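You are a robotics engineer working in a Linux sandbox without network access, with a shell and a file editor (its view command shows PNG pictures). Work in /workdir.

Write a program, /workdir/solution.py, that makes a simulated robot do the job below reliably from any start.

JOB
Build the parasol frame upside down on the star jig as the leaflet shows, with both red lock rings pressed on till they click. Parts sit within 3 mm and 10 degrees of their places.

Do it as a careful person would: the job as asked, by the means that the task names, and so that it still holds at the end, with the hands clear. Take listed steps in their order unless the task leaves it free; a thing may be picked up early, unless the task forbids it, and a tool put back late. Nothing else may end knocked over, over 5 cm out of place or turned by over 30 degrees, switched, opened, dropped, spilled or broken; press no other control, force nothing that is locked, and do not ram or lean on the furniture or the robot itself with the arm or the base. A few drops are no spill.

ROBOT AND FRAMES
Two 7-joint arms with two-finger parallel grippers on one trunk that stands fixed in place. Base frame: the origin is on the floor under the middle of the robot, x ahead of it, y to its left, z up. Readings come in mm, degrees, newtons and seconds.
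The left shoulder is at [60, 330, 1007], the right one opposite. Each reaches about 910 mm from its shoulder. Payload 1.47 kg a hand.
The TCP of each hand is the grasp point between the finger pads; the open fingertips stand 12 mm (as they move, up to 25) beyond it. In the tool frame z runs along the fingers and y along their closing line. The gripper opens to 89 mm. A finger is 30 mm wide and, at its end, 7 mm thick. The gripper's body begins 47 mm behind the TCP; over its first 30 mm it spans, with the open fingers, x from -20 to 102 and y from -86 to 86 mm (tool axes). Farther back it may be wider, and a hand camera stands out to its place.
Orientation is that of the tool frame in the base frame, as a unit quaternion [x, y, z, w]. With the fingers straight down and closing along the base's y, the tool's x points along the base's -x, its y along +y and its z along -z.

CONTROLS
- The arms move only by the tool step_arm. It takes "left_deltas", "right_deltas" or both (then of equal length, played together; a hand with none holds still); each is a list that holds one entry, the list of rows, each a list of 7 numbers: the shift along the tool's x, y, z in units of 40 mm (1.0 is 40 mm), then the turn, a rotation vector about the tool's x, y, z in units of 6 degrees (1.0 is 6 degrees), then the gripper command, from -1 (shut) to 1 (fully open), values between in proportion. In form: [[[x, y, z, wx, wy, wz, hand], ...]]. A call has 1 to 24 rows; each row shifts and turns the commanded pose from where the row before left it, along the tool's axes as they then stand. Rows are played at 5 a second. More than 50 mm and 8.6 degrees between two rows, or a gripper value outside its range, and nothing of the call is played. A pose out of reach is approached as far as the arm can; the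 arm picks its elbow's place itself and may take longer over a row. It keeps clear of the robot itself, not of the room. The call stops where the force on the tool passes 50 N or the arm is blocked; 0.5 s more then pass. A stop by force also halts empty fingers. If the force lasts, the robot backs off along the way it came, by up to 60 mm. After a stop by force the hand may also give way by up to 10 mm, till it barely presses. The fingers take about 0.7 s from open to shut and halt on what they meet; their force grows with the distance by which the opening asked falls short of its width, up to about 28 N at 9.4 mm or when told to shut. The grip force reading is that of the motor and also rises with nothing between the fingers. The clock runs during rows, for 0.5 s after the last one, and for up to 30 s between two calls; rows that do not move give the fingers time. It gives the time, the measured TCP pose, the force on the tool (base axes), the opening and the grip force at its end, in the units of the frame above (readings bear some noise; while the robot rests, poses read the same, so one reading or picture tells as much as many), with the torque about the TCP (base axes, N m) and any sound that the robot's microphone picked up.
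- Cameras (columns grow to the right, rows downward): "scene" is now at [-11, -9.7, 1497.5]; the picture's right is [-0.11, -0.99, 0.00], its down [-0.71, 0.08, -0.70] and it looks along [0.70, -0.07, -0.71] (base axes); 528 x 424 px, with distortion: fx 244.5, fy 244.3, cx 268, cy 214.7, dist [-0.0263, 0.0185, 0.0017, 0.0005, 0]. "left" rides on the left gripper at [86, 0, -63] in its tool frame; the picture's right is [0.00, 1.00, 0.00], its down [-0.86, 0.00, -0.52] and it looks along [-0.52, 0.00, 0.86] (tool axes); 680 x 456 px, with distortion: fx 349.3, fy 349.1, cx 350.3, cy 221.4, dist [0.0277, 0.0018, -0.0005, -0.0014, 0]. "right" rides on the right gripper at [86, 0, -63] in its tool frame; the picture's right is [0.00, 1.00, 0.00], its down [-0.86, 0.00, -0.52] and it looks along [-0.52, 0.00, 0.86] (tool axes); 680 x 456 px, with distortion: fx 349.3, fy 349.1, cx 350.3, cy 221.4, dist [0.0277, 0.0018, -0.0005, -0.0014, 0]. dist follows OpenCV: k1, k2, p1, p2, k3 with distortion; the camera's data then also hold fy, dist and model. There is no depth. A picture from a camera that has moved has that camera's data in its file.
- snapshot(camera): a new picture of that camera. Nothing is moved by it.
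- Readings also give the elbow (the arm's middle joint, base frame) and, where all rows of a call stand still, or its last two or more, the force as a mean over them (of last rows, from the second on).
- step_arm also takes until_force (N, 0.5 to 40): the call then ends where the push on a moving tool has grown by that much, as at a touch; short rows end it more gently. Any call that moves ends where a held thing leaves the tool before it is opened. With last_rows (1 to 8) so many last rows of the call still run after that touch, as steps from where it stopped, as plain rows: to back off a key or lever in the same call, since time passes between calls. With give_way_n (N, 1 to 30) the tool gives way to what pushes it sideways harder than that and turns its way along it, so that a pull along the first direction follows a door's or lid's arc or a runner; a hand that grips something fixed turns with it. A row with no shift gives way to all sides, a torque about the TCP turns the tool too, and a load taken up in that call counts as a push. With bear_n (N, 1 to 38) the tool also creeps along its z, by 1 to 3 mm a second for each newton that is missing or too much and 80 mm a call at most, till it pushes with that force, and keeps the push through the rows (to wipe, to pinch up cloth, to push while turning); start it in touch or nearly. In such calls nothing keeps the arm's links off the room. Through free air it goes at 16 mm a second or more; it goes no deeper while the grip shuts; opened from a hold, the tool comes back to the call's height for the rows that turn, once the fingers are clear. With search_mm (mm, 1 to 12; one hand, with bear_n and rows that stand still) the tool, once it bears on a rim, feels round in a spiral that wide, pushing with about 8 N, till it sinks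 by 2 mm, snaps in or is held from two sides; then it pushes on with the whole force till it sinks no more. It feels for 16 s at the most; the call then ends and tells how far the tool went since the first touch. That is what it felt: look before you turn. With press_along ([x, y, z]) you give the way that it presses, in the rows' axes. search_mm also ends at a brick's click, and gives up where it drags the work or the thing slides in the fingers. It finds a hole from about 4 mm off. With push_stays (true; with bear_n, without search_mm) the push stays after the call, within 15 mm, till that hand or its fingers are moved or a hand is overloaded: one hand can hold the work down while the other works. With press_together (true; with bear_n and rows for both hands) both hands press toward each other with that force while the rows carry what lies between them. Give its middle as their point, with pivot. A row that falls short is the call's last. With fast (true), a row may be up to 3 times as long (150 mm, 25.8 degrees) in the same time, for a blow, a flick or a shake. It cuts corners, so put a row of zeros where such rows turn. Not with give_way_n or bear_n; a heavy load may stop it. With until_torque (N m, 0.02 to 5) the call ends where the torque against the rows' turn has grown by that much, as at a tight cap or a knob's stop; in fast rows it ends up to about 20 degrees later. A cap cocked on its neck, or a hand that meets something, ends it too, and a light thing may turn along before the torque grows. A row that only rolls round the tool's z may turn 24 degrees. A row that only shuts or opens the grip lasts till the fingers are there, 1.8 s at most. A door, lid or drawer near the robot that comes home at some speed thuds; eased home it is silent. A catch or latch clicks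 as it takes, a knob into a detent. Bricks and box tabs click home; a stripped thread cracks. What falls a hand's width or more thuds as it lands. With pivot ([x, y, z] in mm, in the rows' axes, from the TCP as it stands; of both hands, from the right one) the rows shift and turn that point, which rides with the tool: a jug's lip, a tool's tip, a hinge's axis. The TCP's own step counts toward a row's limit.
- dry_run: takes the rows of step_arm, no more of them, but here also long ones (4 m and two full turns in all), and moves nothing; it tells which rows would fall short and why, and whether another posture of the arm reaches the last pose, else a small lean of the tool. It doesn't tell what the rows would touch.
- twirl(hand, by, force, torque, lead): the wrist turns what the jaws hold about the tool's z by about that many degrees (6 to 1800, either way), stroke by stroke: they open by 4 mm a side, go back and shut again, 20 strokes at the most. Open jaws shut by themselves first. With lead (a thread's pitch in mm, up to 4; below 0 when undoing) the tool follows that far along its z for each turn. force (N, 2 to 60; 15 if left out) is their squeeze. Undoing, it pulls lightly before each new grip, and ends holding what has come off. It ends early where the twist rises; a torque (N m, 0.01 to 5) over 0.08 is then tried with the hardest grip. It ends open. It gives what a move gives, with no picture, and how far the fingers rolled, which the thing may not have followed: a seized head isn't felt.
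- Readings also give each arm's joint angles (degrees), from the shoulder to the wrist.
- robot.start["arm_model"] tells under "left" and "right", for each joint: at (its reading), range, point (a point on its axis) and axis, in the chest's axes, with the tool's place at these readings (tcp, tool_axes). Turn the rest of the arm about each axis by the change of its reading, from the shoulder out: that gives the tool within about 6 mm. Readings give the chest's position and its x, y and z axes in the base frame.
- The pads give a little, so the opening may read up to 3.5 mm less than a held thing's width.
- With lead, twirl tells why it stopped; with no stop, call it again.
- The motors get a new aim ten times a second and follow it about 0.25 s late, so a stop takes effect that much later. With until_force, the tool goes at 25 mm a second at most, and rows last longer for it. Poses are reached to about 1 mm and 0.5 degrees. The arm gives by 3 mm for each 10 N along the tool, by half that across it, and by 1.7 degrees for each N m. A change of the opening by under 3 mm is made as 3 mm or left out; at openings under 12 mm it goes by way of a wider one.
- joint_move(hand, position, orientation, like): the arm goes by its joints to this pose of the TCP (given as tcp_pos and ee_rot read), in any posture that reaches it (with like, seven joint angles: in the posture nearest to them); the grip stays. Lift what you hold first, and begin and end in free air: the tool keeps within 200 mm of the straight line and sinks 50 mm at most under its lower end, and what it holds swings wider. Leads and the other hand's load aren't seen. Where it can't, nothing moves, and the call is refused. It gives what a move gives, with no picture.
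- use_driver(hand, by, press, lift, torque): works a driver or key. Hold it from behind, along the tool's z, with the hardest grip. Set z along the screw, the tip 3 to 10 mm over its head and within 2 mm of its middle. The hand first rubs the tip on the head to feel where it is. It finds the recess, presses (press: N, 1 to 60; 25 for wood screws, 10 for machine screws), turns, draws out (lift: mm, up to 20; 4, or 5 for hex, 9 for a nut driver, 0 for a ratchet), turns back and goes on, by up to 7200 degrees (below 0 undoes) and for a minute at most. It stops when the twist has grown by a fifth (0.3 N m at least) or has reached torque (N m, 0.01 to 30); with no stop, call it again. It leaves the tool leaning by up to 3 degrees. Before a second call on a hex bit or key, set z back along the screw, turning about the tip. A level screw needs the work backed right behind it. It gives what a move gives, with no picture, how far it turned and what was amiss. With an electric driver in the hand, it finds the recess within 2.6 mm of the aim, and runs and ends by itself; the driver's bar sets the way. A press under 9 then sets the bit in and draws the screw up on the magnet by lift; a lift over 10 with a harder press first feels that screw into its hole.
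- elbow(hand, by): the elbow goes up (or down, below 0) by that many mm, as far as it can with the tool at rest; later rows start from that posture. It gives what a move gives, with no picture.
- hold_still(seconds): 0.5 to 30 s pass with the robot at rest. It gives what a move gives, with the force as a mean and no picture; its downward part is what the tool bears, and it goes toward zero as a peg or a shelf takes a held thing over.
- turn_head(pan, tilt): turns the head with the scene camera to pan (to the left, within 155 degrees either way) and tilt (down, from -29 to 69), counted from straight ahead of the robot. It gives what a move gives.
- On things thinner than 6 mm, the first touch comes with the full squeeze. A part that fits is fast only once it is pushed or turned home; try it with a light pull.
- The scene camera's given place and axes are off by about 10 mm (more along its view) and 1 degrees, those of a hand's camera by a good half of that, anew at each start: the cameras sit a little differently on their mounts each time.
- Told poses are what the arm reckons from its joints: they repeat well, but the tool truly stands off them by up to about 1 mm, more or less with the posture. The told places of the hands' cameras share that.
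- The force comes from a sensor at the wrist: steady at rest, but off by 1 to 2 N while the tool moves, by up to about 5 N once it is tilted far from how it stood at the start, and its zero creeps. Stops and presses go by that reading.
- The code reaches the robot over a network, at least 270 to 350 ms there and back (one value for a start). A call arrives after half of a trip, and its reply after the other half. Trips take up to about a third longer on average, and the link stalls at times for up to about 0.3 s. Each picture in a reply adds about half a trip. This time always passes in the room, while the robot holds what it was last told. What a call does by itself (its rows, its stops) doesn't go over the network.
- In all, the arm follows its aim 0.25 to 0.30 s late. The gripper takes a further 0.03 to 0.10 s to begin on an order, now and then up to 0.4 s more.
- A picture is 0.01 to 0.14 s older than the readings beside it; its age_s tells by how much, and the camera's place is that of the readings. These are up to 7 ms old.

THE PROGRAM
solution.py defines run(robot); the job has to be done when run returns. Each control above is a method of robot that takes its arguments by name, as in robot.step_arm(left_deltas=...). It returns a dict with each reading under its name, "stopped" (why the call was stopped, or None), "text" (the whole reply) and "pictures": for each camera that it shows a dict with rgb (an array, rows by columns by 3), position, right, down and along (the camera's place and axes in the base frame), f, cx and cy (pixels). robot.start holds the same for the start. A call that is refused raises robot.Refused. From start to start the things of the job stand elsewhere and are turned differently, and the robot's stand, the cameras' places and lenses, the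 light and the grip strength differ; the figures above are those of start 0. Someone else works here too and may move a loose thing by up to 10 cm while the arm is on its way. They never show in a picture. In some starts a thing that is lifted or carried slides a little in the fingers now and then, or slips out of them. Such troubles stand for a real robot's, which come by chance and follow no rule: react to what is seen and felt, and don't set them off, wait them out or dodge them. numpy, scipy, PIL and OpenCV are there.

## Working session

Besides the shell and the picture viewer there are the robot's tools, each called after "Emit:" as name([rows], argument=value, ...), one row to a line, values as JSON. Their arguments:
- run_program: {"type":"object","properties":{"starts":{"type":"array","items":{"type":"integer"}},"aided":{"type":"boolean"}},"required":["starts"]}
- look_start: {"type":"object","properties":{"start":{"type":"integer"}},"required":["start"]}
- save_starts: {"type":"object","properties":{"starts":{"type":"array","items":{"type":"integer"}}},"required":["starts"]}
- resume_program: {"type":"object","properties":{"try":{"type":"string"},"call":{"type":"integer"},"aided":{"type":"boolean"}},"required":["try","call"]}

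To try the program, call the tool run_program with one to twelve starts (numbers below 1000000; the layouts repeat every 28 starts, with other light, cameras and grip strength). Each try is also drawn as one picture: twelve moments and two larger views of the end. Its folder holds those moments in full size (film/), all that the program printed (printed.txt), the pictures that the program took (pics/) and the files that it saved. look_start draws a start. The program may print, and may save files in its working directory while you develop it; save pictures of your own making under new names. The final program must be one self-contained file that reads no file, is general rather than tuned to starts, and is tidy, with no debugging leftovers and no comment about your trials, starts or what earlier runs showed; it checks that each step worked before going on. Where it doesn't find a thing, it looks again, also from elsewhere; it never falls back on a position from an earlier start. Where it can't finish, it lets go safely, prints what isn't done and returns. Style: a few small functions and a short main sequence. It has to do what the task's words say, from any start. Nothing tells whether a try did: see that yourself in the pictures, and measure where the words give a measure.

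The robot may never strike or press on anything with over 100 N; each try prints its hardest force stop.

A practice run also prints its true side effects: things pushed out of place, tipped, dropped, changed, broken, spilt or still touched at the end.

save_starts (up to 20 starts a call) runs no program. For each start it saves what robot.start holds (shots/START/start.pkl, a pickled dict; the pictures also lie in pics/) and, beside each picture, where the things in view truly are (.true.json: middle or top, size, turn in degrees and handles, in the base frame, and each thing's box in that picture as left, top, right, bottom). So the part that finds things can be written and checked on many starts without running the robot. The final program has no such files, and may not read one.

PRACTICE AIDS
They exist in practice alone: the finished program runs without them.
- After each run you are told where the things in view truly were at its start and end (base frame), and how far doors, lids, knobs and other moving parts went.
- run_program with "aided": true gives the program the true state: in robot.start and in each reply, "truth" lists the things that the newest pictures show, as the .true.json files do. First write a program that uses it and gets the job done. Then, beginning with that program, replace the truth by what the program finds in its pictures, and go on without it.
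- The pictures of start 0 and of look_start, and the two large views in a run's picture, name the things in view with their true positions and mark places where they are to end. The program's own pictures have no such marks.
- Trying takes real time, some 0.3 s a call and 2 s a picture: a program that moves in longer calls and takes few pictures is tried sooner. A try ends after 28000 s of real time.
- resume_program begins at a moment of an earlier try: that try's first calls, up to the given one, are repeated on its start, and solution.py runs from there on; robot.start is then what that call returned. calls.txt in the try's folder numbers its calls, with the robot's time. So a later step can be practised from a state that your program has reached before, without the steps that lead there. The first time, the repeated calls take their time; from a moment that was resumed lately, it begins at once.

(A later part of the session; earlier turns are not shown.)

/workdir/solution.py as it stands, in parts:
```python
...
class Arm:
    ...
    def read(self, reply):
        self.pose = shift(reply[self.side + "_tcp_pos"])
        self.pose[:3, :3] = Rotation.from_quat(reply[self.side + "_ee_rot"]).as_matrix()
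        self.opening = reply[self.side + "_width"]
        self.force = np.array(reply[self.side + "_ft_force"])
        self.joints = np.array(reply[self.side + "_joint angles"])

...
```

View /workdir/pics/b.png

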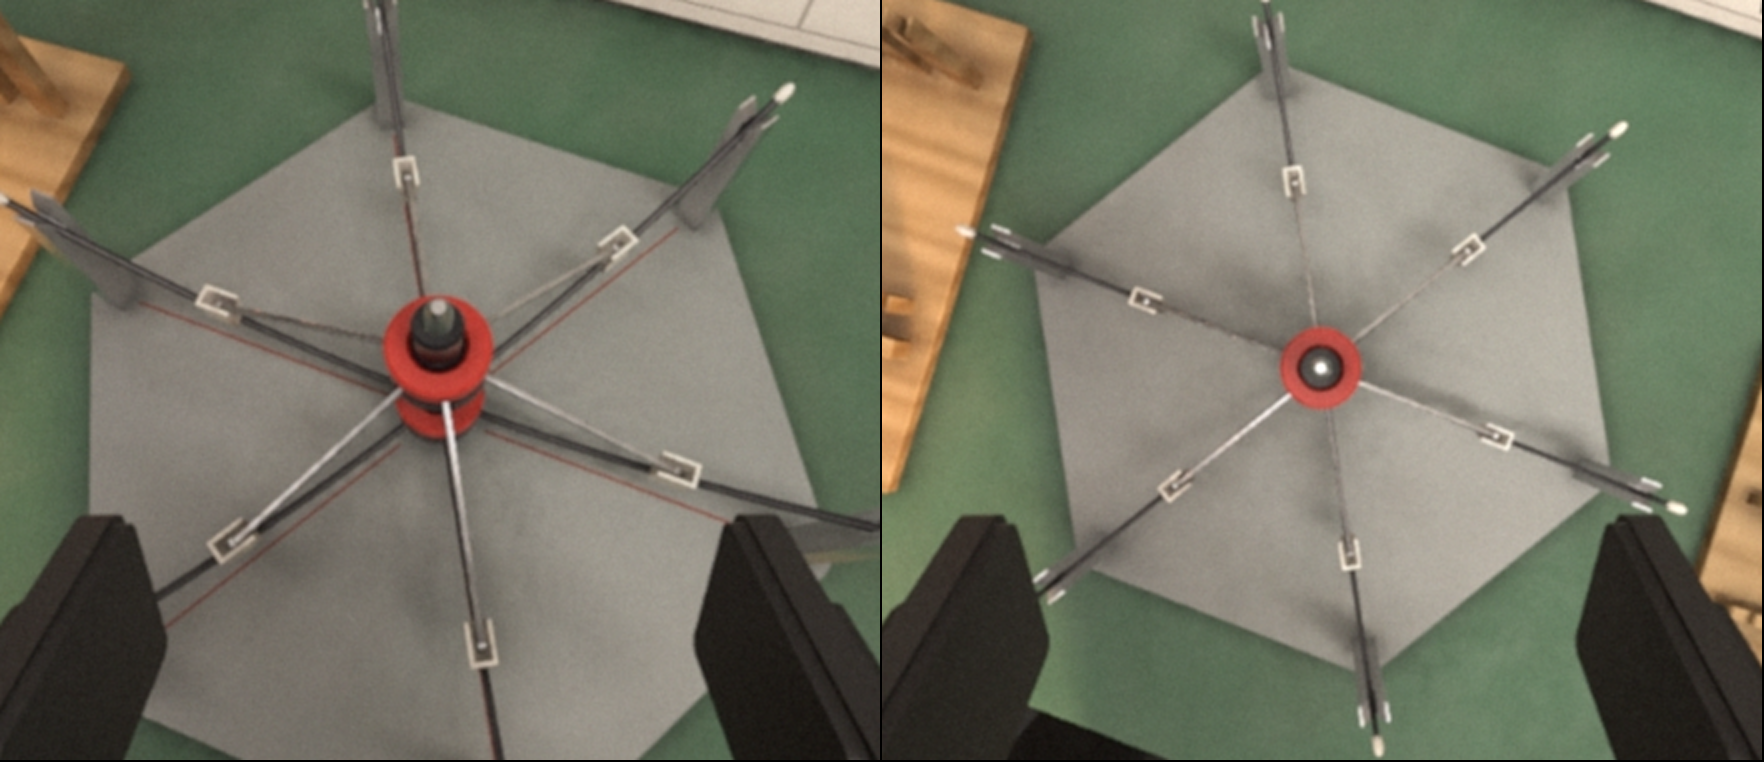

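```bash
cd /workdir; cmp old/final_067.py final.py && echo same_as_final; cp old/final_067.py solution.py; python3 -c "import solution; print('import ok', callable(solution.run))"; wc -l solution.py; echo '--- leftovers:'; grep -nE "log\(|# dev|truth|open\(|imread|imwrite|pickle|np\.load|np\.save|\.json|start [0-9]+|run [0-9]+|TODO|debug" solution.py; echo '--- diff vs 057:'; diff old/final_057.py solution.py; python3 -m pyflakes solution.py 2>/dev/null
```

```text
same_as_final
import ok True
1422 solution.py
--- leftovers:
621:        light, inner = np.log(np.nan_to_num(brightness(rgb)) + 0.05), cv2.erode(cover, np.ones((3, 3))) + 1e-6
781:    return warmth(rgb).std() + np.log(brightness(rgb) + 0.05).std()
1025:    return np.log(np.sqrt(rgb[..., 2] + 0.1) / (rgb[..., :2].max(-1) + 0.1))
1213:    light = sliding_window_view(np.log(np.median(brightness(view.colours(view.pixels(arc))), 1) + 0.1), 28)
--- diff vs 057:
878a879
>     arm.heard = ""      # a ring may click as soon as it is laid on
960d960
<     arm.heard = ""
970a971,1020
> def by_corners(place, yaw, pitch, high):
>     """The hand that pinches a ring, this high over the place, just inside its fingertips' corners."""
>     return shift(place + high * Z) @ hand(yaw, pitch) @ shift(12, 0, -22)
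> 
> 
> def room_to_turn(arm):
>     """A bare place, and a yaw at which the hand can swing to and fro there, close to the table."""
>     tops, bare = obstacles(arm), np.array([place for place, _ in bare_places(arm)])
> 
>     def cost(place, yaw):
>         poses = [by_corners(place, yaw, *how) for how in ((62, 5), (-28, 17), (-28, 45))]
>         covered = sum(min(length(bare - place - way * heading(yaw)).min(), 60) for way in (-110, -50, 50, 120))
>         return sum(10 * (arm.strain(pose) > 0.9) + awkward(arm, pose) + crowding(pose, 40, tops) for pose in poses) + covered / 100
> 
>     ways = [(place, arm.azimuth(place) + swing) for place in bare[::3] for swing in range(-90, 91, 30)]
>     best = min(ways, key=lambda way: cost(*way), default=None)
>     if best is None or cost(*best) > 10:
>         raise Trouble("there is no room for it")
>     return best
> 
> 
> def take_off(arm, height):
>     """Draws a loose ring off the post."""
>     held = inv(by_corners(0 * Z, 0, 45, 4))
>     arm.grip = RING.girth + 8
>     arm.travel(over_post(arm, arm.jig, RING, held, POST_TOP))
>     shut_on(arm, RING.girth, over_post(arm, sight_jig(arm, arm.look()), RING, held, height), 3)
>     arm.lift(POST_TOP + 12 - height, step=8)
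> 
> 
> def turn_over(arm, height):
>     """Takes the ring off the post and lays it on the table. A new grip sets it on its edge, and another on its other face."""
>     if not on_post(arm, RING, height)[0]:
>         return
>     place, yaw = room_to_turn(arm)
>     take_off(arm, height)
>     arm.travel(by_corners(place, yaw, 45, 30))
>     for pitch, high, grip_again in ((45, 5, True), (-28, 17, True), (-20, 14, False)):
>         arm.go(by_corners(place, yaw, pitch, 30), step=10)
>         arm.feel(by_corners(place, yaw, pitch, high), 2, step=2)
>         arm.fingers(RING.girth + 5)
>         if grip_again:
>             arm.go(*(by_corners(place, yaw, lean, high) for lean in np.linspace(pitch, 62, 4)[1:]))
>             arm.fingers(0)
>             arm.taken_at = arm.pose
>             arm.lift(30 - high)
>     arm.lost_at = place
>     arm.lift(50)
> 
> 
1334c1384,1391
<     persist(arm, "lock ring", lambda: press(arm, height) or True, 3)
---
>     """Presses the ring home. One that will not click lies upside down: it is turned over and put on again."""
>     for again in range(3):
>         if again:
>             persist(arm, "turning the ring over", lambda: turn_over(arm, height) or True, 3)
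>             install(arm, RING, height)
>         with contextlib.suppress(Trouble):
>             return persist(arm, "lock ring", lambda: press(arm, height) or True, 3)
>     raise Trouble("the ring did not click")
```

```bash
cd /workdir; sed -n 1,25p solution.py; echo ...; grep -n "heard" solution.py; echo ...; sed -n 865,970p solution.py; echo ...; sed -n 1335,1422p solution.py
```

```text
"""Builds the parasol frame upside down on the star jig.

Lengths are in mm and angles in degrees. A pose is a 4 x 4 matrix in the base frame.
"""
import contextlib
import itertools

import cv2
import numpy as np
from numpy.lib.stride_tricks import sliding_window_view
from scipy.optimize import least_squares
from scipy.spatial.transform import Rotation

SHOULDERS = {"left": np.array([60, 330, 1007.0]), "right": np.array([60, -330, 1007.0])}
STRETCH = 642                   # the farthest that the wrist gets from the shoulder
OPEN = 89                       # the widest opening of the fingers
CLEAR = 925                     # height of the TCP at which a hand clears the work
LOWEST = 855                    # the lowest that the TCP goes for a look
X, Y, Z = np.eye(3)


class Trouble(Exception):
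    """A step did not work."""


...
205:        self.aim, self.grip, self.heard = self.pose, OPEN, ""
241:            self.heard += reply["text"]
879:    arm.heard = ""      # a ring may click as soon as it is laid on
963:        clicked = "snap" in arm.heard or "click" in arm.heard
...
            arm.play([deepest])
        else:
            stalls += 1
            arm.go(shift(2 * Z + (0.8 + stalls / 5) * heading(137.5 * stalls)) @ deepest, step=5)
    return short


def thread(arm, part, held, height):
    """Slides the held part down the post to this height and lets go. What is on the post is not drawn off again."""
    held = in_hand(arm.look(), part, held)
    arm.travel(over_post(arm, arm.jig, part, held, POST_TOP + 12))
    view = arm.look()
    jig, held = sight_jig(arm, view), in_hand(view, part, held)
    arm.settle(over_post(arm, jig, part, held, POST_TOP + 6), place_of(held))
    arm.heard = ""      # a ring may click as soon as it is laid on
    if slide_down(arm, POST_TOP + 9 - height) > POST_TOP - 7 - height:
        raise Trouble("it does not go onto the post")
    arm.fingers(part.girth + 10)
    arm.lift(30)


def bare_places(arm):
    """Places on this arm's side where the table is bare, each with the room about it."""
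    level = arm.jig[2, 3] + TABLE
    view = arm.look_at(np.array([500, arm.jig[1, 3] + 250 * arm.outward, level]), 430)
    rgb, places = view.plan(np.r_[view.camera[:2, 3], level], 300, 5)
    room = 5 * cv2.distanceTransform((greenness(rgb) > 0.1).astype(np.uint8), cv2.DIST_L2, 3)
    good = (room > 35) & within(arm, places, 0, 500)
    return list(zip(places[::4, ::4][good[::4, ::4]], room[::4, ::4][good[::4, ::4]]))


def set_upright(arm, pose):
    """Takes a part that has fallen over by its rim, turns it as far towards upright as the hand can, and puts it on the table."""
    tops = obstacles(arm)

    def hold(place, yaw, pitch):
        return shift(place) @ hand(yaw, pitch) @ shift(5, 0, -20)

    def cost(grasp):
        return 10 * (arm.strain(shift(Z * 50) @ grasp) > 0.9 or arm.strain(grasp) > 0.9) + awkward(arm, grasp) + crowding(grasp, 45, tops)

    yaws = range(0, 360, 20) if tilt_of(pose) > 160 else [bearing(pose[:, 2])]
    grasps = [(hold(carry(pose, 4.5 * Z), yaw, pitch), pitch) for yaw in yaws for pitch in range(-25, 21, 5)]
    grasp, pitch = min(grasps, key=lambda way: cost(way[0]) + way[1] / 30 + tried(arm, way[0], 4) / 4)
    ends = [(hold(place + 8 * Z, arm.azimuth(place) + swing, min(pitch + tilt_of(pose), 60)), room)
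            for place, room in bare_places(arm) for swing in (-60, -30, 0, 30, 60)]
    if not ends or cost(grasp) > 10:
        raise Trouble("it has fallen over where it cannot be set up")
    end = min(ends, key=lambda way: cost(way[0]) + 60 / way[1] + length(place_of(way[0] - grasp)) / 400)[0]
    arm.grip = RING.girth + 10
    arm.travel(shift(Z * 50) @ grasp)
    shut_on(arm, RING.girth, grasp, 6)
    arm.travel(shift(Z * 60) @ end)
    arm.feel(end, 2, step=3)
    arm.fingers(RING.girth + 12)
    arm.lost_at = place_of(end)
    arm.lift(50)


def bring_round(arm, part, height, astray):
    """Takes a hub or a ring, or the one that sits astray on the post, and threads it."""
    pose, view = astray or find_round(arm, part)
    if tilt_of(pose) > LYING:
        set_upright(arm, pose)
    else:
        thread(arm, part, take_round(arm, part, pose, view), height)


def fit_on_post(views, jig, part, height, yaw):
    """The pose of a part that is on the post at this height and about this yaw, and how much of it does not match."""
    for view in views:
        view.hide(carry(jig, np.r_[circle(6.5 if height < SHOULDER else 4.5, height + part.height), circle(4.5, POST_TOP)]))
    return part.fit(views, jig @ shift(Z * height) @ turn(Z * yaw), [0.3, 0.3, 0.3, 0, 0, 20], [1, 0.7])


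def on_post(arm, part, height):
    """Whether the part sits where it belongs; and its pose with the view, if it is on the post at all."""
    view = arm.look_at(carry(arm.jig, Z * height), 225, 0, 50)
    jig = sight_jig(arm, view)
    fits = [fit_on_post([view], jig, part, height, yaw) for yaw in ([0] if part is RING else [0, 20, 40])]
    pose, mismatch = min(fits, key=lambda fit: fit[1])
    if mismatch > 0.5:
        return False, None
    arm.hub_yaw = wrap(bearing((inv(jig) @ pose)[:, 0]), 60)
    return part is RING or abs(arm.hub_yaw) < 6, (pose, view)


def press(arm, height):
    """Presses on the ring at this height, with a fingertip on either side of the post, till it clicks."""
    held = inv(shift(Z * RING.height) @ hand(0, 45) @ shift(-CORNER))
    arm.grip = 22
    arm.travel(over_post(arm, arm.jig, RING, held, POST_TOP))
    above = over_post(arm, sight_jig(arm, arm.look()), RING, held, height + 6)
    arm.go(shift(Z * (POST_TOP - height - 6)) @ above)
    if arm.feel(shift(-10 * Z) @ above, 4, step=3) > 9:
        raise Trouble("the fingers met something on their way down")
    for _ in range(12):
        arm.play([shift(share * (0.3 * arm.force * [1, 1, 0] - 3 * Z)) @ arm.aim for share in np.linspace(0.2, 1, 5)])
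        clicked = "snap" in arm.heard or "click" in arm.heard
        if clicked or arm.force[2] > 35:
            break
    arm.reach(shift(Z * 10) @ arm.pose, shift(Z * 40) @ arm.pose, step=8)
    if not clicked:
        raise Trouble("it did not click")


...
                and (glare or any(agreeing(view, pose, part.far_marks, 1.5) for view in views)))
        if home:
            break
    arm.hub_yaw = wrap(bearing(fit_on_post(views, np.eye(4), part.hub, part.hub_height, 0)[0][:, 0]), 60)
    return home, arm.jig @ pose if max(shares) > 0.45 and length(place_of(pose - seat)) < 25 else None


# ---------------------------------------------------------------- the job

def let_go(arm):
    """Puts back what the hand still holds, opens it and lifts it clear."""
    if arm.grip == 0 and arm.opening > 0.8:
        with contextlib.suppress(*arm.mishaps):
            arm.travel(shift(Z * 30) @ arm.taken_at)
        with contextlib.suppress(*arm.mishaps):
            arm.feel(shift(Z * min(arm.taken_at[2, 3] - arm.aim[2, 3], 0)) @ arm.aim, 3, step=3)
    arm.fingers(min(max(arm.opening + 10, arm.grip), OPEN))
    arm.reach(arm.aloft(arm.aim), step=20)


def persist(arm, name, attempt, times):
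    """Makes the attempt till it works. After a mishap it lets go and makes sure of the jig."""
    for _ in range(times):
        try:
            if attempt():
                return
        except arm.mishaps as mishap:
            print(f"{name}: {mishap}")
            let_go(arm)
            try:
                sight_jig(arm, arm.look_at(place_of(arm.jig), 330))
            except arm.mishaps:
                find_jig(arm)
    raise Trouble(f"{name}: no attempt worked")


def install(arm, part, seat):
    """Brings a part to its seat, again and again till it is seen there."""
    bring, inspect = (bring_rod, on_spoke) if isinstance(part, Rod) else (bring_round, on_post)

    def attempt():
        home, astray = (False, None) if arm.taken_at is None else inspect(arm, part, seat)
        return home or bring(arm, part, seat, astray)

    arm.taken_at = None
    persist(arm, part.name, attempt, 10)


def lock(arm, height):
    """Presses the ring home. One that will not click lies upside down: it is turned over and put on again."""
    for again in range(3):
        if again:
            persist(arm, "turning the ring over", lambda: turn_over(arm, height) or True, 3)
            install(arm, RING, height)
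        with contextlib.suppress(Trouble):
            return persist(arm, "lock ring", lambda: press(arm, height) or True, 3)
    raise Trouble("the ring did not click")


def begin(arm, other, rod):
    """Gets the other arm out of the way, and finds the jig and the rack."""
    other.park()
    find_jig(arm)
    rods = racked_rods(arm, rod)
    arm.racked = [carry(pose, rod.rack) for pose in (rods if len(rods) == 6 else racked_rods(arm, rod))]


def steps(arm, other, rod):
    """One tier of the frame, as (what it is, step, its arguments)."""
    hub, height = rod.hub, rod.hub_height
    return [(f"finding the jig with the {arm.side} arm", begin, arm, other, rod), (hub.name, install, arm, hub, height),
            *((f"{rod.name} {spoke + 1}", install, arm, rod, spoke) for spoke in range(6)),
            (f"ring on the {hub.name}", install, arm, RING, height + CROWN), (f"locking the {hub.name}", lock, arm, height + CROWN)]


def run(robot):
    left, right = Arm(robot, "left"), Arm(robot, "right")
    to_do = steps(left, right, RIB) + steps(right, left, STRETCHER)
    try:
        while to_do:
            _, step, *arguments = to_do[0]
            step(*arguments)
            to_do.pop(0)
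    except left.mishaps as mishap:
        print(f"Stopped ({mishap}). Not done:", ", ".join(name for name, *_ in to_do))
    for arm in (left, right):
        with contextlib.suppress(*arm.mishaps):
            arm.park()
```

```bash
cd /workdir; python3 - <<'E'
import builtins, dis, types, solution
missing=set()
def walk(code):
    for i in dis.get_instructions(code):
        if i.opname=="LOAD_GLOBAL" and not hasattr(solution,i.argval) and not hasattr(builtins,i.argval):
            missing.add((code.co_name,i.argval))
    for c in code.co_consts:
        if isinstance(c,types.CodeType): walk(c)
walk(compile(open("solution.py").read(),"solution.py","exec"))
print("undefined globals:",missing)
E
```

```text
undefined globals: set()
```

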